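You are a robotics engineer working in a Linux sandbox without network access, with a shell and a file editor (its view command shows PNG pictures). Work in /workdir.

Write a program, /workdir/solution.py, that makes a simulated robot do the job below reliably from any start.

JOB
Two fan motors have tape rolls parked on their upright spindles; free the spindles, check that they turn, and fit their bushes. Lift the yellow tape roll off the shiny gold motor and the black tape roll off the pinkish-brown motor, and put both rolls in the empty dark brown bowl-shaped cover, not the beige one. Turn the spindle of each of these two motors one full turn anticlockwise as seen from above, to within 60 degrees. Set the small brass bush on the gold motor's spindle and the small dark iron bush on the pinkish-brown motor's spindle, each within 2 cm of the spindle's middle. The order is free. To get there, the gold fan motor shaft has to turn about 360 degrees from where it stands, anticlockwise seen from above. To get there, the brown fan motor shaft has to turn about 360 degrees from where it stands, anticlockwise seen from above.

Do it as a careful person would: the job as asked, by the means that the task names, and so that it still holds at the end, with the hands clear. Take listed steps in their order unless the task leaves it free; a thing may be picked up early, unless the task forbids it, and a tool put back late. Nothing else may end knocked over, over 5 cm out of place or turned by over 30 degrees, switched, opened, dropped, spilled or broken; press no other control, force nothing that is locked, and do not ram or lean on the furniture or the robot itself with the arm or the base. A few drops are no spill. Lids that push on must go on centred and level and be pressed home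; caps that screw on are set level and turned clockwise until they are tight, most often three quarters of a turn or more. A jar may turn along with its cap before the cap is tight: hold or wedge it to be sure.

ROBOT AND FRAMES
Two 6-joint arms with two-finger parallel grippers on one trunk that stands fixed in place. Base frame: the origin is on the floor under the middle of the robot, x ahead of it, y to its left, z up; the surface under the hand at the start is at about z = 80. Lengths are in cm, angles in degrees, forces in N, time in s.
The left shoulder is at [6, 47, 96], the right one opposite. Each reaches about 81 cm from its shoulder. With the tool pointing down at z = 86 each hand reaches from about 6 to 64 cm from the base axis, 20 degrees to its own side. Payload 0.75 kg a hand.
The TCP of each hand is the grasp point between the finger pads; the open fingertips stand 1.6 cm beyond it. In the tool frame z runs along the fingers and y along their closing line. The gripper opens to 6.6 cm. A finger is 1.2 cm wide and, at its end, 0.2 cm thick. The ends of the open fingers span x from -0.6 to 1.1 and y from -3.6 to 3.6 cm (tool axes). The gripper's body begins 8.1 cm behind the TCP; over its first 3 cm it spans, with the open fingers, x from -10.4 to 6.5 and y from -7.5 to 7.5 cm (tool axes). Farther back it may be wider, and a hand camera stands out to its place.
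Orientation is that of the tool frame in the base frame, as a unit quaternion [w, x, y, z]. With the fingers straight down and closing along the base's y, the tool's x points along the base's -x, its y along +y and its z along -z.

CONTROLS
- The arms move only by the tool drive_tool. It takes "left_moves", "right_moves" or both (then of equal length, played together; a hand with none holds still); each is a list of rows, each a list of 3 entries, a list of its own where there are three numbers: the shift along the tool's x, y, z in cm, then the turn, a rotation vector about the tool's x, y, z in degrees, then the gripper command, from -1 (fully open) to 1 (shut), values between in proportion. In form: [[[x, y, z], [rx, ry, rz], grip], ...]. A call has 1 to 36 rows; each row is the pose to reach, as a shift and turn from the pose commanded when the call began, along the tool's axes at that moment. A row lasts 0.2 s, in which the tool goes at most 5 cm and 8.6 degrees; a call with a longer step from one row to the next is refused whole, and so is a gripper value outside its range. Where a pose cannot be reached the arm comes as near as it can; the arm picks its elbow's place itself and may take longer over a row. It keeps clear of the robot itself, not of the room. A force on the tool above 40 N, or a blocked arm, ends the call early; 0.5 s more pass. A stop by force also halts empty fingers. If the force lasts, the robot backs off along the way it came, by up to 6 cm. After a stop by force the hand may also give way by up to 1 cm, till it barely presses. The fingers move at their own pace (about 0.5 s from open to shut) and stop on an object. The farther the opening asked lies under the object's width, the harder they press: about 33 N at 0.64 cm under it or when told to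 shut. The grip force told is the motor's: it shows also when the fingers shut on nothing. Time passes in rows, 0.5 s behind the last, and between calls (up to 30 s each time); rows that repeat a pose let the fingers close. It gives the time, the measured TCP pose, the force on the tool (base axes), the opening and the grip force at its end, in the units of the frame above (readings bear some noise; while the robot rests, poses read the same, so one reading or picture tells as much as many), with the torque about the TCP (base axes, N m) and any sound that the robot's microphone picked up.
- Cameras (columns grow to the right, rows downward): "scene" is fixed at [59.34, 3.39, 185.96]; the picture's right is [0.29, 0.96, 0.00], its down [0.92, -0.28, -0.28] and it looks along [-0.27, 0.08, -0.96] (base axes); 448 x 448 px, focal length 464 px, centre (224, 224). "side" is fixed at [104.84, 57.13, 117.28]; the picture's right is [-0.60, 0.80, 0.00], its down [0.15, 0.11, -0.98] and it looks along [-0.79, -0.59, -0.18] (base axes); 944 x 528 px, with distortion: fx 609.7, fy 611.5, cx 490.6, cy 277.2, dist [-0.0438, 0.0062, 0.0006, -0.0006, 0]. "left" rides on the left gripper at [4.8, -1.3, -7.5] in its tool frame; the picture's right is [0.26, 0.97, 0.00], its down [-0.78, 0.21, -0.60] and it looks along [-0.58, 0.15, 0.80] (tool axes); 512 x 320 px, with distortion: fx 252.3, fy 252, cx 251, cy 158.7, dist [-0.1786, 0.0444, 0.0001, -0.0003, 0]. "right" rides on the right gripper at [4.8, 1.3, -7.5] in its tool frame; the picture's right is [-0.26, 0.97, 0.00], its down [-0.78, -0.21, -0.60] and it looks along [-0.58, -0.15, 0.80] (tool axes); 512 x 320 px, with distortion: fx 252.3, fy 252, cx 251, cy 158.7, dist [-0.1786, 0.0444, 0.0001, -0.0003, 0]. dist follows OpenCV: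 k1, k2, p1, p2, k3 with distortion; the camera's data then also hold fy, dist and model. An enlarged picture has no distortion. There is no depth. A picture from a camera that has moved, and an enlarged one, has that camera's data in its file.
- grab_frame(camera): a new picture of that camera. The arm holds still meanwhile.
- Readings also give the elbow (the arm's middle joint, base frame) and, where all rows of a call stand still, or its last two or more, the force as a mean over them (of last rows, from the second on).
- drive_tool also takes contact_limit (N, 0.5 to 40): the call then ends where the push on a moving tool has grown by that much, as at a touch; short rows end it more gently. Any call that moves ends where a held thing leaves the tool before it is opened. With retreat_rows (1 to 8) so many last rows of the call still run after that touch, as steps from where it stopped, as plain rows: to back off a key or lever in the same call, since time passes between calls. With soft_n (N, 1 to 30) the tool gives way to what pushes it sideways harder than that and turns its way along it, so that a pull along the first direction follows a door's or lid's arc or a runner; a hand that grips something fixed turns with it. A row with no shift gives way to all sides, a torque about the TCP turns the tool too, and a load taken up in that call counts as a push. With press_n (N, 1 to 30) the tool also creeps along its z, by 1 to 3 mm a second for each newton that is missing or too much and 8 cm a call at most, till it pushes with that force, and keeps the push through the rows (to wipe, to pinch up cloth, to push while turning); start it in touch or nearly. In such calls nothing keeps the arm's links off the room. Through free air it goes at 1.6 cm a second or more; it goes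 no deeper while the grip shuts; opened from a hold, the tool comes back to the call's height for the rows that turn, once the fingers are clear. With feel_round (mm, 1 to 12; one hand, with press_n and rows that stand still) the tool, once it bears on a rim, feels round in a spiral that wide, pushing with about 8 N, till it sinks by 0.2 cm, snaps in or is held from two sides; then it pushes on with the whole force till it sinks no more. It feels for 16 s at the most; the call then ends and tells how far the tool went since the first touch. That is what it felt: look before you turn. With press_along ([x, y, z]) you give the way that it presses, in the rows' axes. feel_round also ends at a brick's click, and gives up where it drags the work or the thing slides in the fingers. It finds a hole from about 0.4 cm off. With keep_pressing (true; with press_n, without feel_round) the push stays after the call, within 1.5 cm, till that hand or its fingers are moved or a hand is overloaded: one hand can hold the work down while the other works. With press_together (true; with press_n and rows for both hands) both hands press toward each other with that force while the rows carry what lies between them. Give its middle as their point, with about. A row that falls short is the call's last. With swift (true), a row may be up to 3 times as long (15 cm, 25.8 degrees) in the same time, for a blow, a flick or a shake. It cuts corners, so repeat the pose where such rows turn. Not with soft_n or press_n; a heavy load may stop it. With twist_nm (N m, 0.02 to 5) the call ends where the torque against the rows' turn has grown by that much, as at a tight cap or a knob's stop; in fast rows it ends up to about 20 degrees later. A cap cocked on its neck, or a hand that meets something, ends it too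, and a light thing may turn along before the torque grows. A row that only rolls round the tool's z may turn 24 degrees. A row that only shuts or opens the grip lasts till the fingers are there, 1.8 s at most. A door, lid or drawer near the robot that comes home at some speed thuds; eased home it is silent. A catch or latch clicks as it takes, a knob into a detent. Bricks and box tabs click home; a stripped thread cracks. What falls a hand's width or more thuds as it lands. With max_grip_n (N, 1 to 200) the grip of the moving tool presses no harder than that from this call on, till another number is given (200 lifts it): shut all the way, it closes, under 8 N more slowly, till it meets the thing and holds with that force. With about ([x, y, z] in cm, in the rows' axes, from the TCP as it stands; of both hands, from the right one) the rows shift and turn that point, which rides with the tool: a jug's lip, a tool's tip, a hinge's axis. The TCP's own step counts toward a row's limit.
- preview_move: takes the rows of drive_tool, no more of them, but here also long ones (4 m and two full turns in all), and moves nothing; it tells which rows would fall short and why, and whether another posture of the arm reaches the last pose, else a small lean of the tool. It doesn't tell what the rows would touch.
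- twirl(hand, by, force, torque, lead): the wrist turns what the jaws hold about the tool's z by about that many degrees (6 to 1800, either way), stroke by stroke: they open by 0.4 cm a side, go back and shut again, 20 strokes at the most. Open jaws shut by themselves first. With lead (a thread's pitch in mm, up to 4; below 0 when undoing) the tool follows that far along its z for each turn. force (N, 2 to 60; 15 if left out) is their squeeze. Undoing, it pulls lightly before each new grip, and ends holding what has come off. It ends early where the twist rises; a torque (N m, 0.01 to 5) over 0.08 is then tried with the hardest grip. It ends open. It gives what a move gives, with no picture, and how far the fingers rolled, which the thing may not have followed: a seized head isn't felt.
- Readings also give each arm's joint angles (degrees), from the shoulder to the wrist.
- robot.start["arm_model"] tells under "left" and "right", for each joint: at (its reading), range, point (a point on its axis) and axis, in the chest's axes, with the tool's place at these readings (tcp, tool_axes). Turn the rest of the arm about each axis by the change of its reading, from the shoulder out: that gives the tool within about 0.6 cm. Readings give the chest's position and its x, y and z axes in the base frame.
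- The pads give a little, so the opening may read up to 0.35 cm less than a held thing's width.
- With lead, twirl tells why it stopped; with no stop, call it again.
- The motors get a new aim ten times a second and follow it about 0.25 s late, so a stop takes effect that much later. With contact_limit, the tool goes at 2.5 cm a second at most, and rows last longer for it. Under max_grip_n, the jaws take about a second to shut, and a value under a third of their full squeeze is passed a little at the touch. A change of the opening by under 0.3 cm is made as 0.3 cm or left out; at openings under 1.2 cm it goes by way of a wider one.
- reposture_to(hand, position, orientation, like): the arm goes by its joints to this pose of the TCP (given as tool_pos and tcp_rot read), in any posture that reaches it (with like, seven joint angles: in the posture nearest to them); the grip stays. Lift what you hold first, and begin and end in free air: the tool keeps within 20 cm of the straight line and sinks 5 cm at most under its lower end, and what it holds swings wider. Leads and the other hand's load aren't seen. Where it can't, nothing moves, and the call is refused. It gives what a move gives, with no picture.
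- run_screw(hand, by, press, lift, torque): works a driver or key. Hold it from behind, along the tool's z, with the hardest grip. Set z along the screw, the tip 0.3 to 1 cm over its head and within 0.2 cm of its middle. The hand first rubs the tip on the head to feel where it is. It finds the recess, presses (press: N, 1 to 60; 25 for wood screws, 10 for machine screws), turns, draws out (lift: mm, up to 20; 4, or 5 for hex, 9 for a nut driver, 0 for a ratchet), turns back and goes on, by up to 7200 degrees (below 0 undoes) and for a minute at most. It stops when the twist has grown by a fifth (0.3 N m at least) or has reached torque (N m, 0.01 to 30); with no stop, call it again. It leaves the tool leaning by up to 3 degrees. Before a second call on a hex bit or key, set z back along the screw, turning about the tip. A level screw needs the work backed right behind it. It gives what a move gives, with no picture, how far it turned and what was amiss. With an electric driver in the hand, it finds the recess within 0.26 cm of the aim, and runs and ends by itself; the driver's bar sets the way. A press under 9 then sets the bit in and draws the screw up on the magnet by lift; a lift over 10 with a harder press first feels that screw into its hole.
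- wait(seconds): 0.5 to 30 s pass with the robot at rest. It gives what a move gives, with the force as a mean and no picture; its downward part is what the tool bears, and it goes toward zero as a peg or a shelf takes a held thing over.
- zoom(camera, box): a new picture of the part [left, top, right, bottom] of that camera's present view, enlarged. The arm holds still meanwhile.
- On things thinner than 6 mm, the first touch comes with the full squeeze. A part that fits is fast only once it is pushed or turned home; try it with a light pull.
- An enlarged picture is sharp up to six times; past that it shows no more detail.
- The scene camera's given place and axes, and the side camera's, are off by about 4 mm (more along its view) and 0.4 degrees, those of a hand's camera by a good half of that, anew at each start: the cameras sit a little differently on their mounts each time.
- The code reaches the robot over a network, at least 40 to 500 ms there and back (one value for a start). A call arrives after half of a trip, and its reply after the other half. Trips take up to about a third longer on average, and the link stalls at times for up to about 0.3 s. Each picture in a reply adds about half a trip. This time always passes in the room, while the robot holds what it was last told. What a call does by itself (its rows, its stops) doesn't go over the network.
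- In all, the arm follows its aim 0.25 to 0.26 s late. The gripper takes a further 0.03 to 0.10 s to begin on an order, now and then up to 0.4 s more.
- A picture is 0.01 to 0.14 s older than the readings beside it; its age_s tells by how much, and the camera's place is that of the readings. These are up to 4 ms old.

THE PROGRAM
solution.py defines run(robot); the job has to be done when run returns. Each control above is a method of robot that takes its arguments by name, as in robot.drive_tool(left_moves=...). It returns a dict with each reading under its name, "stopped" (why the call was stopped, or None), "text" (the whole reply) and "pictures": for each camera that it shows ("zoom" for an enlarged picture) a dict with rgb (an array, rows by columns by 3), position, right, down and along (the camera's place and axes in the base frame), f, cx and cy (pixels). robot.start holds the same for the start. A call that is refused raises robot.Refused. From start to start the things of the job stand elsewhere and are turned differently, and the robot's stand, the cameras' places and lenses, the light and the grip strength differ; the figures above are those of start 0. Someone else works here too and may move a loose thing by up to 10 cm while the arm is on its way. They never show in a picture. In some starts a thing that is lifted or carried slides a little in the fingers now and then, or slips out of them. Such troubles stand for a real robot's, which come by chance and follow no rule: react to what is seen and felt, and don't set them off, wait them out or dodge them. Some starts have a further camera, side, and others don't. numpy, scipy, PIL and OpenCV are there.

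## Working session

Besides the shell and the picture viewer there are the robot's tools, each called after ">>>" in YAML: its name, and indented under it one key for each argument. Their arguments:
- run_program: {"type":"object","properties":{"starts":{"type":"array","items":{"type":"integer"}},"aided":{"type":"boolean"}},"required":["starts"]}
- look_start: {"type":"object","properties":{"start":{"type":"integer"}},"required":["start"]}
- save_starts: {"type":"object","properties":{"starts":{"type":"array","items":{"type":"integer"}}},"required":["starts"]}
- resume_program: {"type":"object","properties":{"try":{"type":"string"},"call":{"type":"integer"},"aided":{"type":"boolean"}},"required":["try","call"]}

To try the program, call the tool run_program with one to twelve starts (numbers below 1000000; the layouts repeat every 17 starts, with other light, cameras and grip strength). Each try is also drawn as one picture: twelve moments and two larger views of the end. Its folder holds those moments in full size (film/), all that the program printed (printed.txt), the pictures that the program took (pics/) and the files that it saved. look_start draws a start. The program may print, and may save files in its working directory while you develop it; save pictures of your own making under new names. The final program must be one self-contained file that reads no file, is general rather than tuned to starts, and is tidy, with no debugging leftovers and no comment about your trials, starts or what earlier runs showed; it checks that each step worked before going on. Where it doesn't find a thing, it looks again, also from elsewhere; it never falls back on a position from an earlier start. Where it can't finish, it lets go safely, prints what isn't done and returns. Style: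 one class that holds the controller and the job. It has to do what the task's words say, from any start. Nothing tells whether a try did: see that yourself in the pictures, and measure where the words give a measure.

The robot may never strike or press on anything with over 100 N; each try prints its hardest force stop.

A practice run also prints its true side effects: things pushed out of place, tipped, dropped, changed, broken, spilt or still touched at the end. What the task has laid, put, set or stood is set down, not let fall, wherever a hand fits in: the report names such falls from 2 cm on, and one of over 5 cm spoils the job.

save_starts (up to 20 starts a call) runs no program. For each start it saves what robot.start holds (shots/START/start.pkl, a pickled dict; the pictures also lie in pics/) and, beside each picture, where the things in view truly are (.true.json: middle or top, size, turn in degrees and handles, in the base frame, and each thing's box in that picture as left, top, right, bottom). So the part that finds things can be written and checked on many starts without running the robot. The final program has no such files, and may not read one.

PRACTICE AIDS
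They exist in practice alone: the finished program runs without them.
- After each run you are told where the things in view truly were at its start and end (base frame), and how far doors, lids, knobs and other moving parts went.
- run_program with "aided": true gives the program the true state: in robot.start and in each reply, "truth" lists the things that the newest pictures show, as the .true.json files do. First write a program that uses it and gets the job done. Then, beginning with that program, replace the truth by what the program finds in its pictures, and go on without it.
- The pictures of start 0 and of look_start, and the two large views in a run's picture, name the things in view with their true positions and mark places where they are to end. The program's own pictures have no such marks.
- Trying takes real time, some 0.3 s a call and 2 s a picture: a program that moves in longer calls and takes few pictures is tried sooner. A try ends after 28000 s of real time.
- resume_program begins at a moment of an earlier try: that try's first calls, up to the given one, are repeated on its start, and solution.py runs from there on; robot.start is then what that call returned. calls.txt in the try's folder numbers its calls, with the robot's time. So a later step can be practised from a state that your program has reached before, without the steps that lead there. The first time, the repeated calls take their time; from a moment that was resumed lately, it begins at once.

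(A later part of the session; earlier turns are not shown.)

>>> run_program:
  starts: [200,201,202,203,204,205,206,207,208,209]

```text
start 200: the program ran to its end; ended at 364 s after 251 calls; force stops 0; side effects: none; picture: runs/030_start200/film.png
truly, at the start (base frame, cm): yellow tape roll middle [53.5, 30.2, 87.3], turned -90.0 degrees; cover top [36.8, 6.3, 80.4], turned -4.0 degrees; insulating tape roll middle [48.0, -12.0, 89.3], turned -90.0 degrees; gold fan motor shaft middle [53.5, 30.2, 87.9], turned to 0.0 degrees (shut 0.0, open 360.0); brown fan motor shaft middle [48.0, -12.0, 89.5], turned to 0.0 degrees (shut 0.0, open 360.0); brass shaft bush middle [24.8, 17.4, 80.7], turned -35.0 degrees; gold fan motor middle [53.5, 30.2, 83.3], turned -70.0 degrees; iron shaft bush middle [25.6, 7.8, 80.7], turned 129.0 degrees; brown fan motor middle [48.0, -12.0, 84.2], turned -90.0 degrees; yellow screwdriver middle [33.5, 27.3, 81.2], turned 85.0 degrees; scorched motor cover middle [36.8, 6.3, 82.2], turned -4.0 degrees; teal nose pliers middle [35.0, 36.5, 80.8], turned -5.0 degrees; teal nose pliers handle middle [33.3, 38.8, 81.6], turned to 1.0 degrees (shut 0.0, open 34.0); red nose pliers middle [35.5, 39.5, 80.5], turned -15.0 degrees; red nose pliers handle middle [34.6, 41.9, 80.5], turned to 2.0 degrees (shut 0.0, open 34.0); slate fan motor shaft middle [51.8, 50.5, 92.0], turned to 0.0 degrees (shut 0.0, open 360.0)
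truly, at the end (base frame, cm): yellow tape roll middle [35.1, 3.9, 82.0], turned 165.0 degrees; cover top [36.8, 6.3, 80.4], turned -4.0 degrees; insulating tape roll middle [37.5, 8.4, 82.3], turned -71.0 degrees; gold fan motor shaft middle [53.6, 30.2, 87.9], turned to 366.0 degrees (shut 0.0, open 360.0); brown fan motor shaft middle [48.0, -12.0, 89.5], turned to 369.5 degrees (shut 0.0, open 360.0); brass shaft bush middle [53.6, 30.2, 87.1], turned 0.0 degrees; gold fan motor middle [53.6, 30.2, 83.3], turned -70.0 degrees; iron shaft bush middle [48.0, -12.0, 89.1], turned 154.0 degrees; brown fan motor middle [48.0, -12.0, 84.2], turned -90.0 degrees; bottle cap middle [34.7, 64.7, 109.3], turned -30.0 degrees; water bottle middle [34.7, 64.7, 94.9], turned -30.0 degrees; pink combination pliers middle [32.8, 50.6, 80.7], turned -19.0 degrees; pink combination pliers handle middle [31.7, 53.9, 80.7], turned to 5.0 degrees (shut 0.0, open 34.0); slate fan motor shaft middle [51.8, 50.5, 92.0], turned to 0.0 degrees (shut 0.0, open 360.0); teal nose pliers handle middle [33.3, 38.8, 81.6], turned to 1.0 degrees (shut 0.0, open 34.0); red nose pliers handle middle [34.6, 41.9, 80.5], turned to 2.0 degrees (shut 0.0, open 34.0)
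truly, parts that move: gold fan motor shaft turns from 0 (shut) to 360 (open) degrees: 0 at the start, 0 to 366.1 on the way, 366 at the end; brown fan motor shaft turns from 0 (shut) to 360 (open) degrees: 0 at the start, 0 to 369.5 on the way, 369.5 at the end; teal nose pliers handle turns from 0 (shut) to 34 (open) degrees: 1 at the start, 1 to 1 on the way, 1 at the end; red nose pliers handle turns from 0 (shut) to 34 (open) degrees: 2 at the start, 2 to 2 on the way, 2 at the end; slate fan motor shaft turns from 0 (shut) to 360 (open) degrees: 0 at the start, 0 to 0 on the way, 0 at the end; pink combination pliers handle turns from 0 (shut) to 34 (open) degrees: 5 at the start, 5 to 5 on the way, 5 at the end; capacitor drawer slides from 0 (shut) to 300 (open) mm: 0 at the start, 0 to 0 on the way, 0 at the end; tool drawer slides from 0 (shut) to 300 (open) mm: 0 at the start, 0 to 0 on the way, 0 at the end

start 201: the program ran to its end; ended at 355 s after 236 calls; force stops 0; side effects: none; picture: runs/030_start201/film.png
truly, at the start (base frame, cm): yellow tape roll middle [53.5, 35.2, 87.3], turned -90.0 degrees; cover top [37.9, 14.5, 80.4], turned -5.0 degrees; insulating tape roll middle [48.0, -7.0, 89.3], turned -90.0 degrees; gold fan motor shaft middle [53.5, 35.2, 87.9], turned to 0.0 degrees (shut 0.0, open 360.0); brown fan motor shaft middle [48.0, -7.0, 89.5], turned to 0.0 degrees (shut 0.0, open 360.0); brass shaft bush middle [21.8, 21.2, 80.7], turned 1.0 degrees; gold fan motor middle [53.5, 35.2, 83.3], turned -70.0 degrees; iron shaft bush middle [28.4, -7.7, 80.7], turned -21.0 degrees; brown fan motor middle [48.0, -7.0, 84.2], turned -90.0 degrees; scorched motor cover middle [37.9, 14.5, 82.2], turned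 -5.0 degrees; yellow screwdriver middle [33.5, 32.3, 81.2], turned 85.0 degrees; teal nose pliers middle [35.0, 41.5, 80.8], turned -5.0 degrees; teal nose pliers handle middle [33.3, 43.8, 81.6], turned to 1.0 degrees (shut 0.0, open 34.0); red nose pliers middle [35.5, 44.5, 80.5], turned -15.0 degrees; mains switch middle [41.2, -86.8, 113.5], turned to 90.0 degrees (shut 0.0, open 90.0); red nose pliers handle middle [34.6, 46.9, 80.5], turned to 2.0 degrees (shut 0.0, open 34.0)
truly, at the end (base frame, cm): yellow tape roll middle [36.4, 11.7, 82.0], turned 162.0 degrees; cover top [37.8, 14.4, 80.4], turned -5.0 degrees; insulating tape roll middle [38.9, 16.1, 82.3], turned -73.0 degrees; gold fan motor shaft middle [53.5, 35.2, 87.9], turned to 362.7 degrees (shut 0.0, open 360.0); brown fan motor shaft middle [47.9, -7.0, 89.5], turned to 371.7 degrees (shut 0.0, open 360.0); brass shaft bush middle [53.5, 35.2, 87.1], turned -15.0 degrees; gold fan motor middle [53.5, 35.2, 83.3], turned -70.0 degrees; iron shaft bush middle [47.9, -7.0, 89.1], turned -35.0 degrees; brown fan motor middle [47.9, -7.0, 84.2], turned -91.0 degrees; bottle cap middle [34.7, 69.7, 109.3], turned -30.0 degrees; water bottle middle [34.7, 69.7, 94.9], turned -30.0 degrees; pink combination pliers middle [32.8, 55.6, 80.7], turned -19.0 degrees; pink combination pliers handle middle [31.7, 58.9, 80.7], turned to 5.0 degrees (shut 0.0, open 34.0); teal nose pliers handle middle [33.3, 43.8, 81.6], turned to 1.0 degrees (shut 0.0, open 34.0); slate fan motor shaft middle [51.8, 55.5, 92.0], turned to 0.0 degrees (shut 0.0, open 360.0); red nose pliers handle middle [34.6, 46.9, 80.5], turned to 2.0 degrees (shut 0.0, open 34.0)
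truly, parts that move: gold fan motor shaft turns from 0 (shut) to 360 (open) degrees: 0 at the start, 0 to 362.9 on the way, 362.7 at the end; brown fan motor shaft turns from 0 (shut) to 360 (open) degrees: 0 at the start, 0 to 371.7 on the way, 371.7 at the end; teal nose pliers handle turns from 0 (shut) to 34 (open) degrees: 1 at the start, 1 to 1 on the way, 1 at the end; mains switch turns from 0 (shut) to 90 (open) degrees: 90 at the start, 90 to 90 on the way, 90 at the end; red nose pliers handle turns from 0 (shut) to 34 (open) degrees: 2 at the start, 2 to 2 on the way, 2 at the end; pink combination pliers handle turns from 0 (shut) to 34 (open) degrees: 5 at the start, 5 to 5 on the way, 5 at the end; slate fan motor shaft turns from 0 (shut) to 360 (open) degrees: 0 at the start, 0 to 0 on the way, 0 at the end; capacitor drawer slides from 0 (shut) to 300 (open) mm: 0 at the start, 0 to 0 on the way, 0 at the end

start 202: the program ran to its end; ended at 341 s after 247 calls; force stops 0; side effects: none; picture: runs/030_start202/film.png
truly, at the start (base frame, cm): yellow tape roll middle [58.5, 30.2, 87.3], turned -90.0 degrees; cover top [43.2, 9.0, 80.4], turned 92.0 degrees; insulating tape roll middle [53.0, -12.0, 89.3], turned -90.0 degrees; gold fan motor shaft middle [58.5, 30.2, 87.9], turned to 0.0 degrees (shut 0.0, open 360.0); brown fan motor shaft middle [53.0, -12.0, 89.5], turned to 0.0 degrees (shut 0.0, open 360.0); brass shaft bush middle [29.9, 6.9, 80.7], turned 119.0 degrees; gold fan motor middle [58.5, 30.2, 83.3], turned -70.0 degrees; iron shaft bush middle [28.5, -11.9, 80.7], turned 129.0 degrees; brown fan motor middle [53.0, -12.0, 84.2], turned -90.0 degrees; yellow screwdriver middle [38.5, 27.3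, 81.2], turned 85.0 degrees; scorched motor cover middle [43.2, 9.0, 82.2], turned 92.0 degrees; teal nose pliers middle [40.0, 36.5, 80.8], turned -5.0 degrees; teal nose pliers handle middle [38.3, 38.8, 81.6], turned to 1.0 degrees (shut 0.0, open 34.0); red nose pliers middle [40.5, 39.5, 80.5], turned -15.0 degrees; red nose pliers handle middle [39.6, 41.9, 80.5], turned to 2.0 degrees (shut 0.0, open 34.0)
truly, at the end (base frame, cm): yellow tape roll middle [41.4, 6.7, 82.0], turned 164.0 degrees; cover top [43.2, 9.0, 80.4], turned 92.0 degrees; insulating tape roll middle [44.4, 10.7, 82.3], turned -70.0 degrees; gold fan motor shaft middle [58.5, 30.3, 87.9], turned to 355.0 degrees (shut 0.0, open 360.0); brown fan motor shaft middle [53.0, -12.0, 89.5], turned to 364.2 degrees (shut 0.0, open 360.0); brass shaft bush middle [58.4, 30.3, 87.1], turned 163.0 degrees; gold fan motor middle [58.5, 30.3, 83.3], turned -70.0 degrees; iron shaft bush middle [53.0, -12.0, 89.1], turned 105.0 degrees; brown fan motor middle [53.0, -12.0, 84.2], turned -90.0 degrees; bottle cap middle [39.7, 64.7, 109.3], turned -30.0 degrees; water bottle middle [39.7, 64.7, 94.9], turned -30.0 degrees; pink combination pliers middle [37.8, 50.6, 80.7], turned -19.0 degrees; pink combination pliers handle middle [36.7, 53.9, 80.7], turned to 5.0 degrees (shut 0.0, open 34.0); teal nose pliers handle middle [38.3, 38.8, 81.6], turned to 1.0 degrees (shut 0.0, open 34.0); red nose pliers handle middle [39.6, 41.9, 80.5], turned to 2.0 degrees (shut 0.0, open 34.0); red nose pliers middle [40.5, 39.5, 80.5], turned -15.0 degrees
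truly, parts that move: gold fan motor shaft turns from 0 (shut) to 360 (open) degrees: 0 at the start, 0 to 371.3 on the way, 355 at the end; brown fan motor shaft turns from 0 (shut) to 360 (open) degrees: 0 at the start, 0 to 364.5 on the way, 364.2 at the end; teal nose pliers handle turns from 0 (shut) to 34 (open) degrees: 1 at the start, 1 to 1 on the way, 1 at the end; red nose pliers handle turns from 0 (shut) to 34 (open) degrees: 2 at the start, 2 to 2 on the way, 2 at the end; pink combination pliers handle turns from 0 (shut) to 34 (open) degrees: 5 at the start, 5 to 5 on the way, 5 at the end; slate fan motor shaft turns from 0 (shut) to 360 (open) degrees: 0 at the start, 0 to 0 on the way, 0 at the end; capacitor drawer slides from 0 (shut) to 300 (open) mm: 0 at the start, 0 to 0 on the way, 0 at the end; tool drawer slides from 0 (shut) to 300 (open) mm: 0 at the start, 0 to 0 on the way, 0 at the end
Trouble: the brass bush is not where it was looked for.

start 203: the program ran to its end; ended at 298 s after 230 calls; force stops 0; side effects: none; picture: runs/030_start203/film.png
truly, at the start (base frame, cm): yellow tape roll middle [58.5, 30.2, 87.3], turned -90.0 degrees; cover top [33.1, 7.7, 80.4], turned -165.0 degrees; insulating tape roll middle [53.0, -12.0, 89.3], turned -90.0 degrees; gold fan motor shaft middle [58.5, 30.2, 87.9], turned to 0.0 degrees (shut 0.0, open 360.0); brown fan motor shaft middle [53.0, -12.0, 89.5], turned to 0.0 degrees (shut 0.0, open 360.0); brass shaft bush middle [28.8, 33.6, 80.7], turned 43.0 degrees; gold fan motor middle [58.5, 30.2, 83.3], turned -70.0 degrees; iron shaft bush middle [32.6, -13.0, 80.7], turned -179.0 degrees; brown fan motor middle [53.0, -12.0, 84.2], turned -90.0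 degrees; scorched motor cover middle [33.1, 7.7, 82.2], turned -165.0 degrees; yellow screwdriver middle [38.5, 27.3, 81.2], turned 85.0 degrees; teal nose pliers middle [40.0, 36.5, 80.8], turned -5.0 degrees; teal nose pliers handle middle [38.3, 38.8, 81.6], turned to 1.0 degrees (shut 0.0, open 34.0); red nose pliers middle [40.5, 39.5, 80.5], turned -15.0 degrees; red nose pliers handle middle [39.6, 41.9, 80.5], turned to 2.0 degrees (shut 0.0, open 34.0)
truly, at the end (base frame, cm): yellow tape roll middle [31.5, 5.3, 82.0], turned 175.0 degrees; cover top [33.1, 7.7, 80.4], turned -165.0 degrees; insulating tape roll middle [34.6, 9.5, 82.4], turned -63.0 degrees; gold fan motor shaft middle [58.4, 30.3, 87.9], turned to 368.2 degrees (shut 0.0, open 360.0); brown fan motor shaft middle [52.9, -12.1, 89.5], turned to 363.6 degrees (shut 0.0, open 360.0); brass shaft bush middle [58.3, 30.3, 87.1], turned 53.0 degrees; gold fan motor middle [58.4, 30.3, 83.3], turned -71.0 degrees; iron shaft bush middle [52.9, -12.2, 89.1], turned 158.0 degrees; brown fan motor middle [52.9, -12.1, 84.2], turned -90.0 degrees; bottle cap middle [39.7, 64.7, 109.3], turned -30.0 degrees; water bottle middle [39.7, 64.7, 94.9], turned -30.0 degrees; pink combination pliers middle [37.8, 50.6, 80.7], turned -19.0 degrees; pink combination pliers handle middle [36.7, 53.9, 80.7], turned to 5.0 degrees (shut 0.0, open 34.0); teal nose pliers handle middle [38.3, 38.8, 81.6], turned to 1.0 degrees (shut 0.0, open 34.0); red nose pliers handle middle [39.6, 41.9, 80.5], turned to 2.0 degrees (shut 0.0, open 34.0); red nose pliers middle [40.5, 39.5, 80.5], turned -15.0 degrees
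truly, parts that move: gold fan motor shaft turns from 0 (shut) to 360 (open) degrees: 0 at the start, 0 to 368.2 on the way, 368.2 at the end; brown fan motor shaft turns from 0 (shut) to 360 (open) degrees: 0 at the start, 0 to 363.6 on the way, 363.6 at the end; teal nose pliers handle turns from 0 (shut) to 34 (open) degrees: 1 at the start, 1 to 1 on the way, 1 at the end; red nose pliers handle turns from 0 (shut) to 34 (open) degrees: 2 at the start, 2 to 2 on the way, 2 at the end; pink combination pliers handle turns from 0 (shut) to 34 (open) degrees: 5 at the start, 5 to 5 on the way, 5 at the end; slate fan motor shaft turns from 0 (shut) to 360 (open) degrees: 0 at the start, 0 to 0 on the way, 0 at the end; capacitor drawer slides from 0 (shut) to 300 (open) mm: 0 at the start, 0 to 0 on the way, 0 at the end; tool drawer slides from 0 (shut) to 300 (open) mm: 0 at the start, 0 to 0 on the way, 0 at the end

start 204: the program ran to its end; ended at 285 s after 227 calls; force stops 0; side effects: none; picture: runs/030_start204/film.png
truly, at the start (base frame, cm): yellow tape roll middle [53.5, 30.2, 87.3], turned -90.0 degrees; cover top [37.0, 9.0, 80.4], turned -90.0 degrees; insulating tape roll middle [48.0, -12.0, 89.3], turned -90.0 degrees; gold fan motor shaft middle [53.5, 30.2, 87.9], turned to 0.0 degrees (shut 0.0, open 360.0); brown fan motor shaft middle [48.0, -12.0, 89.5], turned to 0.0 degrees (shut 0.0, open 360.0); brass shaft bush middle [25.5, 13.5, 80.7], turned 94.0 degrees; gold fan motor middle [53.5, 30.2, 83.3], turned -70.0 degrees; iron shaft bush middle [33.3, -10.1, 80.7], turned 64.0 degrees; brown fan motor middle [48.0, -12.0, 84.2], turned -90.0 degrees; yellow screwdriver middle [33.5, 27.3, 81.2],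 turned 85.0 degrees; scorched motor cover middle [37.0, 9.0, 82.2], turned -90.0 degrees; teal nose pliers middle [35.0, 36.5, 80.8], turned -5.0 degrees; teal nose pliers handle middle [33.3, 38.8, 81.6], turned to 1.0 degrees (shut 0.0, open 34.0); red nose pliers middle [35.5, 39.5, 80.5], turned -15.0 degrees; red nose pliers handle middle [34.6, 41.9, 80.5], turned to 2.0 degrees (shut 0.0, open 34.0); slate fan motor shaft middle [51.8, 50.5, 92.0], turned to 0.0 degrees (shut 0.0, open 360.0)
truly, at the end (base frame, cm): yellow tape roll middle [35.4, 6.7, 82.0], turned 165.0 degrees; cover top [37.0, 9.0, 80.4], turned -90.0 degrees; insulating tape roll middle [38.0, 11.1, 82.4], turned -72.0 degrees; gold fan motor shaft middle [53.6, 30.2, 87.9], turned to 360.5 degrees (shut 0.0, open 360.0); brown fan motor shaft middle [48.0, -12.0, 89.5], turned to 389.2 degrees (shut 0.0, open 360.0); brass shaft bush middle [53.5, 30.2, 87.1], turned 134.0 degrees; gold fan motor middle [53.6, 30.2, 83.3], turned -70.0 degrees; iron shaft bush middle [48.0, -12.0, 89.1], turned 48.0 degrees; brown fan motor middle [48.0, -12.0, 84.2], turned -90.0 degrees; bottle cap middle [34.7, 64.7, 109.3], turned -30.0 degrees; water bottle middle [34.7, 64.7, 94.9], turned -30.0 degrees; pink combination pliers middle [32.8, 50.6, 80.7], turned -19.0 degrees; pink combination pliers handle middle [31.7, 53.9, 80.7], turned to 5.0 degrees (shut 0.0, open 34.0); slate fan motor shaft middle [51.8, 50.5, 92.0], turned to 0.0 degrees (shut 0.0, open 360.0); teal nose pliers handle middle [33.3, 38.8, 81.6], turned to 1.0 degrees (shut 0.0, open 34.0); red nose pliers handle middle [34.6, 41.9, 80.5], turned to 2.0 degrees (shut 0.0, open 34.0)
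truly, parts that move: gold fan motor shaft turns from 0 (shut) to 360 (open) degrees: 0 at the start, 0 to 364.6 on the way, 360.5 at the end; brown fan motor shaft turns from 0 (shut) to 360 (open) degrees: 0 at the start, 0 to 389.2 on the way, 389.2 at the end; teal nose pliers handle turns from 0 (shut) to 34 (open) degrees: 1 at the start, 1 to 1 on the way, 1 at the end; red nose pliers handle turns from 0 (shut) to 34 (open) degrees: 2 at the start, 2 to 2 on the way, 2 at the end; slate fan motor shaft turns from 0 (shut) to 360 (open) degrees: 0 at the start, 0 to 0 on the way, 0 at the end; pink combination pliers handle turns from 0 (shut) to 34 (open) degrees: 5 at the start, 5 to 5 on the way, 5 at the end; tool drawer slides from 0 (shut) to 300 (open) mm: 0 at the start, 0 to 0 on the way, 0 at the end; capacitor drawer slides from 0 (shut) to 300 (open) mm: 0 at the start, 0 to 0 on the way, 0 at the end

start 205: the program ran to its end; ended at 360 s after 255 calls; force stops 0; side effects: none; picture: runs/030_start205/film.png
truly, at the start (base frame, cm): yellow tape roll middle [58.5, 30.2, 87.3], turned -90.0 degrees; cover top [33.3, 4.5, 80.4], turned 1.0 degrees; insulating tape roll middle [53.0, -12.0, 89.3], turned -90.0 degrees; gold fan motor shaft middle [58.5, 30.2, 87.9], turned to 0.0 degrees (shut 0.0, open 360.0); brown fan motor shaft middle [53.0, -12.0, 89.5], turned to 0.0 degrees (shut 0.0, open 360.0); brass shaft bush middle [29.5, 16.3, 80.7], turned -49.0 degrees; gold fan motor middle [58.5, 30.2, 83.3], turned -70.0 degrees; iron shaft bush middle [29.4, -11.1, 80.7], turned 176.0 degrees; brown fan motor middle [53.0, -12.0, 84.2], turned -90.0 degrees; bottle cap middle [39.7, 64.7, 109.3], turned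 -30.0 degrees; water bottle middle [39.7, 64.7, 94.9], turned -30.0 degrees; scorched motor cover middle [33.3, 4.5, 82.2], turned 1.0 degrees; worn ball bearing middle [36.0, 73.5, 80.5], turned 0.0 degrees; worn ball bearing middle [35.0, 80.5, 80.5], turned 30.0 degrees; worn ball bearing middle [40.0, 76.5, 80.5], turned -60.0 degrees; pink combination pliers handle middle [36.7, 53.9, 80.7], turned to 5.0 degrees (shut 0.0, open 34.0)
truly, at the end (base frame, cm): yellow tape roll middle [32.1, 1.8, 82.0], turned 171.0 degrees; cover top [33.3, 4.5, 80.4], turned 1.0 degrees; insulating tape roll middle [34.2, 6.4, 82.3], turned -66.0 degrees; gold fan motor shaft middle [58.5, 30.2, 87.9], turned to 380.0 degrees (shut 0.0, open 360.0); brown fan motor shaft middle [52.9, -12.1, 89.5], turned to 368.1 degrees (shut 0.0, open 360.0); brass shaft bush middle [58.5, 30.2, 87.1], turned 4.0 degrees; gold fan motor middle [58.5, 30.2, 83.3], turned -70.0 degrees; iron shaft bush middle [53.0, -12.1, 89.1], turned 172.0 degrees; brown fan motor middle [52.9, -12.1, 84.2], turned -90.0 degrees; bottle cap middle [39.7, 64.7, 109.3], turned -30.0 degrees; water bottle middle [39.7, 64.7, 94.9], turned -30.0 degrees; pink combination pliers middle [37.8, 50.6, 80.7], turned -19.0 degrees; pink combination pliers handle middle [36.7, 53.9, 80.7], turned to 5.0 degrees (shut 0.0, open 34.0); teal nose pliers handle middle [38.3, 38.8, 81.6], turned to 1.0 degrees (shut 0.0, open 34.0); red nose pliers handle middle [39.6, 41.9, 80.5], turned to 2.0 degrees (shut 0.0, open 34.0); red nose pliers middle [40.5, 39.5, 80.5], turned -15.0 degrees
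truly, parts that move: gold fan motor shaft turns from 0 (shut) to 360 (open) degrees: 0 at the start, 0 to 380 on the way, 380 at the end; brown fan motor shaft turns from 0 (shut) to 360 (open) degrees: 0 at the start, 0 to 368.1 on the way, 368.1 at the end; pink combination pliers handle turns from 0 (shut) to 34 (open) degrees: 5 at the start, 5 to 5 on the way, 5 at the end; teal nose pliers handle turns from 0 (shut) to 34 (open) degrees: 1 at the start, 1 to 1 on the way, 1 at the end; red nose pliers handle turns from 0 (shut) to 34 (open) degrees: 2 at the start, 2 to 2 on the way, 2 at the end; slate fan motor shaft turns from 0 (shut) to 360 (open) degrees: 0 at the start, 0 to 0 on the way, 0 at the end; tool drawer slides from 0 (shut) to 300 (open) mm: 0 at the start, 0 to 0 on the way, 0 at the end; capacitor drawer slides from 0 (shut) to 300 (open) mm: 0 at the start, 0 to 0 on the way, 0 at the end
Trouble: the iron bush is not where it was looked for.

start 206: the program ran to its end; ended at 337 s after 258 calls; force stops 0; side effects: none; picture: runs/030_start206/film.png
truly, at the start (base frame, cm): yellow tape roll middle [53.5, 30.2, 87.3], turned -90.0 degrees; cover top [34.3, 7.2, 80.4], turned -10.0 degrees; insulating tape roll middle [48.0, -12.0, 89.3], turned -90.0 degrees; gold fan motor shaft middle [53.5, 30.2, 87.9], turned to 0.0 degrees (shut 0.0, open 360.0); brown fan motor shaft middle [48.0, -12.0, 89.5], turned to 0.0 degrees (shut 0.0, open 360.0); brass shaft bush middle [34.9, 19.2, 80.7], turned 8.0 degrees; gold fan motor middle [53.5, 30.2, 83.3], turned -70.0 degrees; iron shaft bush middle [22.9, -7.4, 80.7], turned -179.0 degrees; brown fan motor middle [48.0, -12.0, 84.2], turned -90.0 degrees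; yellow screwdriver middle [33.5, 27.3, 81.2], turned 85.0 degrees; scorched motor cover middle [34.3, 7.2, 82.2], turned -10.0 degrees; teal nose pliers middle [35.0, 36.5, 80.8], turned -5.0 degrees; teal nose pliers handle middle [33.3, 38.8, 81.6], turned to 1.0 degrees (shut 0.0, open 34.0); red nose pliers middle [35.5, 39.5, 80.5], turned -15.0 degrees; red nose pliers handle middle [34.6, 41.9, 80.5], turned to 2.0 degrees (shut 0.0, open 34.0); threading wire middle [59.3, 17.9, 80.5], turned -90.0 degrees
truly, at the end (base frame, cm): yellow tape roll middle [32.8, 4.5, 82.1], turned 167.0 degrees; cover top [34.3, 7.2, 80.4], turned -10.0 degrees; insulating tape roll middle [34.9, 9.0, 82.3], turned -68.0 degrees; gold fan motor shaft middle [53.6, 30.2, 87.9], turned to 371.4 degrees (shut 0.0, open 360.0); brown fan motor shaft middle [48.0, -12.0, 89.5], turned to 365.0 degrees (shut 0.0, open 360.0); brass shaft bush middle [53.5, 30.2, 87.1], turned 47.0 degrees; gold fan motor middle [53.6, 30.2, 83.3], turned -70.0 degrees; iron shaft bush middle [48.0, -12.0, 89.1], turned 159.0 degrees; brown fan motor middle [48.0, -12.0, 84.2], turned -90.0 degrees; bottle cap middle [34.7, 64.7, 109.3], turned -30.0 degrees; water bottle middle [34.7, 64.7, 94.9], turned -30.0 degrees; pink combination pliers middle [32.8, 50.6, 80.7], turned -19.0 degrees; pink combination pliers handle middle [31.7, 53.9, 80.7], turned to 5.0 degrees (shut 0.0, open 34.0); slate fan motor shaft middle [51.8, 50.5, 92.0], turned to 0.0 degrees (shut 0.0, open 360.0); teal nose pliers handle middle [33.3, 38.8, 81.6], turned to 1.0 degrees (shut 0.0, open 34.0); red nose pliers handle middle [34.6, 41.9, 80.5], turned to 2.0 degrees (shut 0.0, open 34.0)
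truly, parts that move: gold fan motor shaft turns from 0 (shut) to 360 (open) degrees: 0 at the start, 0 to 371.4 on the way, 371.4 at the end; brown fan motor shaft turns from 0 (shut) to 360 (open) degrees: 0 at the start, 0 to 366.4 on the way, 365 at the end; teal nose pliers handle turns from 0 (shut) to 34 (open) degrees: 1 at the start, 1 to 1 on the way, 1 at the end; red nose pliers handle turns from 0 (shut) to 34 (open) degrees: 2 at the start, 2 to 2 on the way, 2 at the end; pink combination pliers handle turns from 0 (shut) to 34 (open) degrees: 5 at the start, 5 to 5 on the way, 5 at the end; slate fan motor shaft turns from 0 (shut) to 360 (open) degrees: 0 at the start, 0 to 0 on the way, 0 at the end; tool drawer slides from 0 (shut) to 300 (open) mm: 0 at the start, 0 to 0 on the way, 0 at the end; capacitor drawer slides from 0 (shut) to 300 (open) mm: 0 at the start, 0 to 0 on the way, 0 at the end
Trouble: the iron bush is not where it was looked for.

start 207: the program ran to its end; ended at 343 s after 250 calls; force stops 0; side effects: none; picture: runs/030_start207/film.png
truly, at the start (base frame, cm): yellow tape roll middle [53.5, 30.2, 87.3], turned -90.0 degrees; cover top [30.8, 6.0, 80.4], turned 5.0 degrees; insulating tape roll middle [48.0, -12.0, 89.3], turned -90.0 degrees; gold fan motor shaft middle [53.5, 30.2, 87.9], turned to 0.0 degrees (shut 0.0, open 360.0); brown fan motor shaft middle [48.0, -12.0, 89.5], turned to 0.0 degrees (shut 0.0, open 360.0); brass shaft bush middle [36.4, 17.2, 80.7], turned 91.0 degrees; gold fan motor middle [53.5, 30.2, 83.3], turned -70.0 degrees; iron shaft bush middle [22.8, -13.5, 80.7], turned 2.0 degrees; brown fan motor middle [48.0, -12.0, 84.2], turned -90.0 degrees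; scorched motor cover middle [30.8, 6.0, 82.2], turned 5.0 degrees; yellow screwdriver middle [33.5, 27.3, 81.2], turned 85.0 degrees; teal nose pliers middle [35.0, 36.5, 80.8], turned -5.0 degrees; teal nose pliers handle middle [33.3, 38.8, 81.6], turned to 1.0 degrees (shut 0.0, open 34.0); red nose pliers middle [35.5, 39.5, 80.5], turned -15.0 degrees; red nose pliers handle middle [34.6, 41.9, 80.5], turned to 2.0 degrees (shut 0.0, open 34.0); threading wire middle [59.3, 17.9, 80.5], turned -90.0 degrees
truly, at the end (base frame, cm): yellow tape roll middle [29.9, 3.2, 82.0], turned 164.0 degrees; cover top [30.8, 6.0, 80.4], turned 5.0 degrees; insulating tape roll middle [31.5, 8.1, 82.3], turned -65.0 degrees; gold fan motor shaft middle [53.5, 30.2, 87.9], turned to 363.2 degrees (shut 0.0, open 360.0); brown fan motor shaft middle [48.0, -12.0, 89.5], turned to 366.5 degrees (shut 0.0, open 360.0); brass shaft bush middle [53.5, 30.2, 87.1], turned 142.0 degrees; gold fan motor middle [53.5, 30.2, 83.3], turned -70.0 degrees; iron shaft bush middle [48.0, -12.0, 89.1], turned -22.0 degrees; brown fan motor middle [48.0, -12.0, 84.2], turned -90.0 degrees; water bottle middle [34.7, 64.7, 94.9], turned -30.0 degrees; pink combination pliers middle [32.8, 50.6, 80.7], turned -19.0 degrees; pink combination pliers handle middle [31.7, 53.9, 80.7], turned to 5.0 degrees (shut 0.0, open 34.0); slate fan motor shaft middle [51.8, 50.5, 92.0], turned to 0.0 degrees (shut 0.0, open 360.0); teal nose pliers handle middle [33.3, 38.8, 81.6], turned to 1.0 degrees (shut 0.0, open 34.0); red nose pliers handle middle [34.6, 41.9, 80.5], turned to 2.0 degrees (shut 0.0, open 34.0); red nose pliers middle [35.5, 39.5, 80.5], turned -15.0 degrees
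truly, parts that move: gold fan motor shaft turns from 0 (shut) to 360 (open) degrees: 0 at the start, 0 to 364.2 on the way, 363.2 at the end; brown fan motor shaft turns from 0 (shut) to 360 (open) degrees: 0 at the start, 0 to 367.5 on the way, 366.5 at the end; teal nose pliers handle turns from 0 (shut) to 34 (open) degrees: 1 at the start, 1 to 1 on the way, 1 at the end; red nose pliers handle turns from 0 (shut) to 34 (open) degrees: 2 at the start, 2 to 2 on the way, 2 at the end; pink combination pliers handle turns from 0 (shut) to 34 (open) degrees: 5 at the start, 5 to 5 on the way, 5 at the end; slate fan motor shaft turns from 0 (shut) to 360 (open) degrees: 0 at the start, 0 to 0 on the way, 0 at the end; tool drawer slides from 0 (shut) to 300 (open) mm: 0 at the start, 0 to 0 on the way, 0 at the end
Trouble: the iron bush is not where it was looked for.

start 208: the program ran to its end; ended at 305 s after 228 calls; force stops 0; side effects: none; picture: runs/030_start208/film.png
truly, at the start (base frame, cm): yellow tape roll middle [53.5, 30.2, 87.3], turned -90.0 degrees; cover top [37.0, 9.0, 80.4], turned -90.0 degrees; insulating tape roll middle [48.0, -12.0, 89.3], turned -90.0 degrees; gold fan motor shaft middle [53.5, 30.2, 87.9], turned to 0.0 degrees (shut 0.0, open 360.0); brown fan motor shaft middle [48.0, -12.0, 89.5], turned to 0.0 degrees (shut 0.0, open 360.0); brass shaft bush middle [23.2, 9.7, 80.7], turned -156.0 degrees; gold fan motor middle [53.5, 30.2, 83.3], turned -70.0 degrees; iron shaft bush middle [29.1, -1.9, 80.7], turned -67.0 degrees; brown fan motor middle [48.0, -12.0, 84.2], turned -90.0 degrees; bottle cap middle [34.7, 64.7, 109.3], turned -30.0 degrees; water bottle middle [34.7, 64.7, 94.9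], turned -30.0 degrees; scorched motor cover middle [37.0, 9.0, 82.2], turned -90.0 degrees; worn ball bearing middle [31.0, 73.5, 80.5], turned 0.0 degrees; worn ball bearing middle [30.0, 80.5, 80.5], turned 30.0 degrees; worn ball bearing middle [35.0, 76.5, 80.5], turned -60.0 degrees; pink combination pliers handle middle [31.7, 53.9, 80.7], turned to 5.0 degrees (shut 0.0, open 34.0)
truly, at the end (base frame, cm): yellow tape roll middle [35.4, 6.5, 82.0], turned -180.0 degrees; cover top [37.0, 9.0, 80.4], turned -90.0 degrees; insulating tape roll middle [37.5, 11.1, 82.4], turned -67.0 degrees; gold fan motor shaft middle [53.6, 30.2, 87.9], turned to 371.4 degrees (shut 0.0, open 360.0); brown fan motor shaft middle [48.0, -12.0, 89.5], turned to 395.2 degrees (shut 0.0, open 360.0); brass shaft bush middle [53.6, 30.2, 87.1], turned -154.0 degrees; gold fan motor middle [53.6, 30.2, 83.3], turned -70.0 degrees; iron shaft bush middle [48.0, -12.0, 89.1], turned -92.0 degrees; brown fan motor middle [48.0, -12.0, 84.2], turned -90.0 degrees; bottle cap middle [34.7, 64.7, 109.3], turned -30.0 degrees; water bottle middle [34.7, 64.7, 94.9], turned -30.0 degrees; pink combination pliers middle [32.8, 50.6, 80.7], turned -19.0 degrees; pink combination pliers handle middle [31.7, 53.9, 80.7], turned to 5.0 degrees (shut 0.0, open 34.0); slate fan motor shaft middle [51.8, 50.5, 92.0], turned to 0.0 degrees (shut 0.0, open 360.0); teal nose pliers handle middle [33.3, 38.8, 81.6], turned to 1.0 degrees (shut 0.0, open 34.0); red nose pliers handle middle [34.6, 41.9, 80.5], turned to 2.0 degrees (shut 0.0, open 34.0)
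truly, parts that move: gold fan motor shaft turns from 0 (shut) to 360 (open) degrees: 0 at the start, 0 to 371.4 on the way, 371.4 at the end; brown fan motor shaft turns from 0 (shut) to 360 (open) degrees: 0 at the start, 0 to 395.2 on the way, 395.2 at the end; pink combination pliers handle turns from 0 (shut) to 34 (open) degrees: 5 at the start, 5 to 5 on the way, 5 at the end; slate fan motor shaft turns from 0 (shut) to 360 (open) degrees: 0 at the start, 0 to 0 on the way, 0 at the end; teal nose pliers handle turns from 0 (shut) to 34 (open) degrees: 1 at the start, 1 to 1 on the way, 1 at the end; red nose pliers handle turns from 0 (shut) to 34 (open) degrees: 2 at the start, 2 to 2 on the way, 2 at the end; capacitor drawer slides from 0 (shut) to 300 (open) mm: 0 at the start, 0 to 0 on the way, 0 at the end; tool drawer slides from 0 (shut) to 300 (open) mm: 0 at the start, 0 to 0 on the way, 0 at the end

start 209: the program ran to its end; ended at 326 s after 228 calls; force stops 0; side effects: none; picture: runs/030_start209/film.png
truly, at the start (base frame, cm): yellow tape roll middle [53.5, 30.2, 87.3], turned -90.0 degrees; cover top [37.0, 9.0, 80.4], turned -90.0 degrees; insulating tape roll middle [48.0, -12.0, 89.3], turned -90.0 degrees; gold fan motor shaft middle [53.5, 30.2, 87.9], turned to 0.0 degrees (shut 0.0, open 360.0); brown fan motor shaft middle [48.0, -12.0, 89.5], turned to 0.0 degrees (shut 0.0, open 360.0); brass shaft bush middle [24.5, 15.5, 80.7], turned 130.0 degrees; gold fan motor middle [53.5, 30.2, 83.3], turned -70.0 degrees; iron shaft bush middle [28.0, -11.7, 80.7], turned -66.0 degrees; brown fan motor middle [48.0, -12.0, 84.2], turned -90.0 degrees; yellow screwdriver middle [33.5, 27.3, 81.2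], turned 85.0 degrees; scorched motor cover middle [37.0, 9.0, 82.2], turned -90.0 degrees; teal nose pliers middle [35.0, 36.5, 80.8], turned -5.0 degrees; teal nose pliers handle middle [33.3, 38.8, 81.6], turned to 1.0 degrees (shut 0.0, open 34.0); red nose pliers middle [35.5, 39.5, 80.5], turned -15.0 degrees; red nose pliers handle middle [34.6, 41.9, 80.5], turned to 2.0 degrees (shut 0.0, open 34.0); slate fan motor shaft middle [51.8, 50.5, 92.0], turned to 0.0 degrees (shut 0.0, open 360.0)
truly, at the end (base frame, cm): yellow tape roll middle [35.7, 6.4, 82.0], turned 175.0 degrees; cover top [37.0, 9.0, 80.4], turned -90.0 degrees; insulating tape roll middle [38.2, 10.7, 82.3], turned -67.0 degrees; gold fan motor shaft middle [53.6, 30.2, 87.9], turned to 371.9 degrees (shut 0.0, open 360.0); brown fan motor shaft middle [48.0, -12.0, 89.5], turned to 360.2 degrees (shut 0.0, open 360.0); brass shaft bush middle [53.6, 30.2, 87.1], turned -174.0 degrees; gold fan motor middle [53.6, 30.2, 83.3], turned -70.0 degrees; iron shaft bush middle [48.0, -12.0, 89.1], turned -76.0 degrees; brown fan motor middle [48.0, -12.0, 84.2], turned -90.0 degrees; bottle cap middle [34.7, 64.7, 109.3], turned -30.0 degrees; water bottle middle [34.7, 64.7, 94.9], turned -30.0 degrees; pink combination pliers middle [32.8, 50.6, 80.7], turned -19.0 degrees; pink combination pliers handle middle [31.7, 53.9, 80.7], turned to 5.0 degrees (shut 0.0, open 34.0); slate fan motor shaft middle [51.8, 50.5, 92.0], turned to 0.0 degrees (shut 0.0, open 360.0); teal nose pliers handle middle [33.3, 38.8, 81.6], turned to 1.0 degrees (shut 0.0, open 34.0); red nose pliers handle middle [34.6, 41.9, 80.5], turned to 2.0 degrees (shut 0.0, open 34.0)
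truly, parts that move: gold fan motor shaft turns from 0 (shut) to 360 (open) degrees: 0 at the start, 0 to 371.9 on the way, 371.9 at the end; brown fan motor shaft turns from 0 (shut) to 360 (open) degrees: 0 at the start, 0 to 364.8 on the way, 360.2 at the end; teal nose pliers handle turns from 0 (shut) to 34 (open) degrees: 1 at the start, 1 to 1 on the way, 1 at the end; red nose pliers handle turns from 0 (shut) to 34 (open) degrees: 2 at the start, 2 to 2 on the way, 2 at the end; slate fan motor shaft turns from 0 (shut) to 360 (open) degrees: 0 at the start, 0 to 0 on the way, 0 at the end; pink combination pliers handle turns from 0 (shut) to 34 (open) degrees: 5 at the start, 5 to 5 on the way, 5 at the end; tool drawer slides from 0 (shut) to 300 (open) mm: 0 at the start, 0 to 0 on the way, 0 at the end; capacitor drawer slides from 0 (shut) to 300 (open) mm: 0 at the start, 0 to 0 on the way, 0 at the end
```

```bash
cd /workdir; cmp solution.py dev/final_v9.py && echo same; for s in 202 205 206 207; do echo "== $s"; ls runs/030_start$s/pics | grep "png" | grep -n "scene" | tr '\n' ' '; echo; done; sed -n 1,5p runs/030_start202/calls.txt; ls runs/030_start202/pics | head -8; ls runs/030_start202/pics | wc -l
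```

```text
same
== 202
3:000_scene.png 5:006_scene.png 6:007_scene.png 8:009_scene.png 10:011_scene.png 12:013_scene.png 16:017_scene.png 20:021_scene.png 28:060_scene.png 33:100_scene.png 37:116_scene.png 51:164_scene.png 59:199_scene.png 64:237_scene.png 76:281_scene.png 
== 205
3:000_scene.png 5:006_scene.png 6:007_scene.png 8:009_scene.png 10:011_scene.png 12:013_scene.png 16:017_scene.png 20:021_scene.png 28:062_scene.png 33:109_scene.png 44:155_scene.png 52:194_scene.png 57:233_scene.png 61:248_scene.png 76:292_scene.png 
== 206
3:000_scene.png 5:006_scene.png 6:007_scene.png 8:009_scene.png 10:011_scene.png 12:013_scene.png 16:017_scene.png 20:021_scene.png 28:063_scene.png 33:109_scene.png 44:153_scene.png 52:189_scene.png 57:231_scene.png 61:246_scene.png 75:291_scene.png 
== 207
3:000_scene.png 5:006_scene.png 6:007_scene.png 8:009_scene.png 10:011_scene.png 12:013_scene.png 16:017_scene.png 20:021_scene.png 28:060_scene.png 33:115_scene.png 44:161_scene.png 53:196_scene.png 58:231_scene.png 62:246_scene.png 75:284_scene.png 
1 3.5 s drive_tool
2 4.3 s reposture_to
3 7.4 s drive_tool
4 8.3 s reposture_to
5 8.6 s grab_frame
000_left.json
000_left.png
000_right.json
000_right.png
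000_scene.json
000_scene.png
000_side.json
000_side.png
152
```

```bash
cd /workdir; python3 - <<'E'
import cv2,numpy as np
rows=[]
for s,ns in ((202,(100,116,281)),(205,(233,248,292)),(206,(231,246,291)),(207,(231,246,284))):
    ims=[]
    for n in ns:
        im=cv2.imread(f'runs/030_start{s}/pics/{n:03d}_scene.png')
        im=cv2.resize(im,(420,420),interpolation=cv2.INTER_CUBIC)
        cv2.putText(im,f'{s} call {n}',(4,16),0,.55,(0,255,0),2); ims.append(im)
    rows.append(np.hstack(ims))
cv2.imwrite('/tmp/moved_a.png',np.vstack(rows[:2])); cv2.imwrite('/tmp/moved_b.png',np.vstack(rows[2:]))
E
for s in 202 205 206 207; do echo "== $s"; case $s in 202) r=100,116;; 205) r=233,248;; *) r=231,246;; esac; sed -n "${r}p" runs/030_start$s/calls.txt | awk '{printf "%s ",$4}'; echo; done
```

```text
== 202
drive_tool drive_tool drive_tool zoom zoom drive_tool drive_tool drive_tool zoom drive_tool drive_tool drive_tool drive_tool zoom drive_tool drive_tool drive_tool 
== 205
drive_tool drive_tool zoom drive_tool zoom drive_tool drive_tool drive_tool zoom drive_tool drive_tool zoom drive_tool zoom drive_tool drive_tool 
== 206
drive_tool drive_tool zoom drive_tool drive_tool drive_tool zoom drive_tool zoom drive_tool drive_tool zoom drive_tool drive_tool drive_tool drive_tool 
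== 207
zoom drive_tool drive_tool drive_tool zoom drive_tool zoom drive_tool zoom drive_tool zoom drive_tool drive_tool drive_tool drive_tool drive_tool 
```

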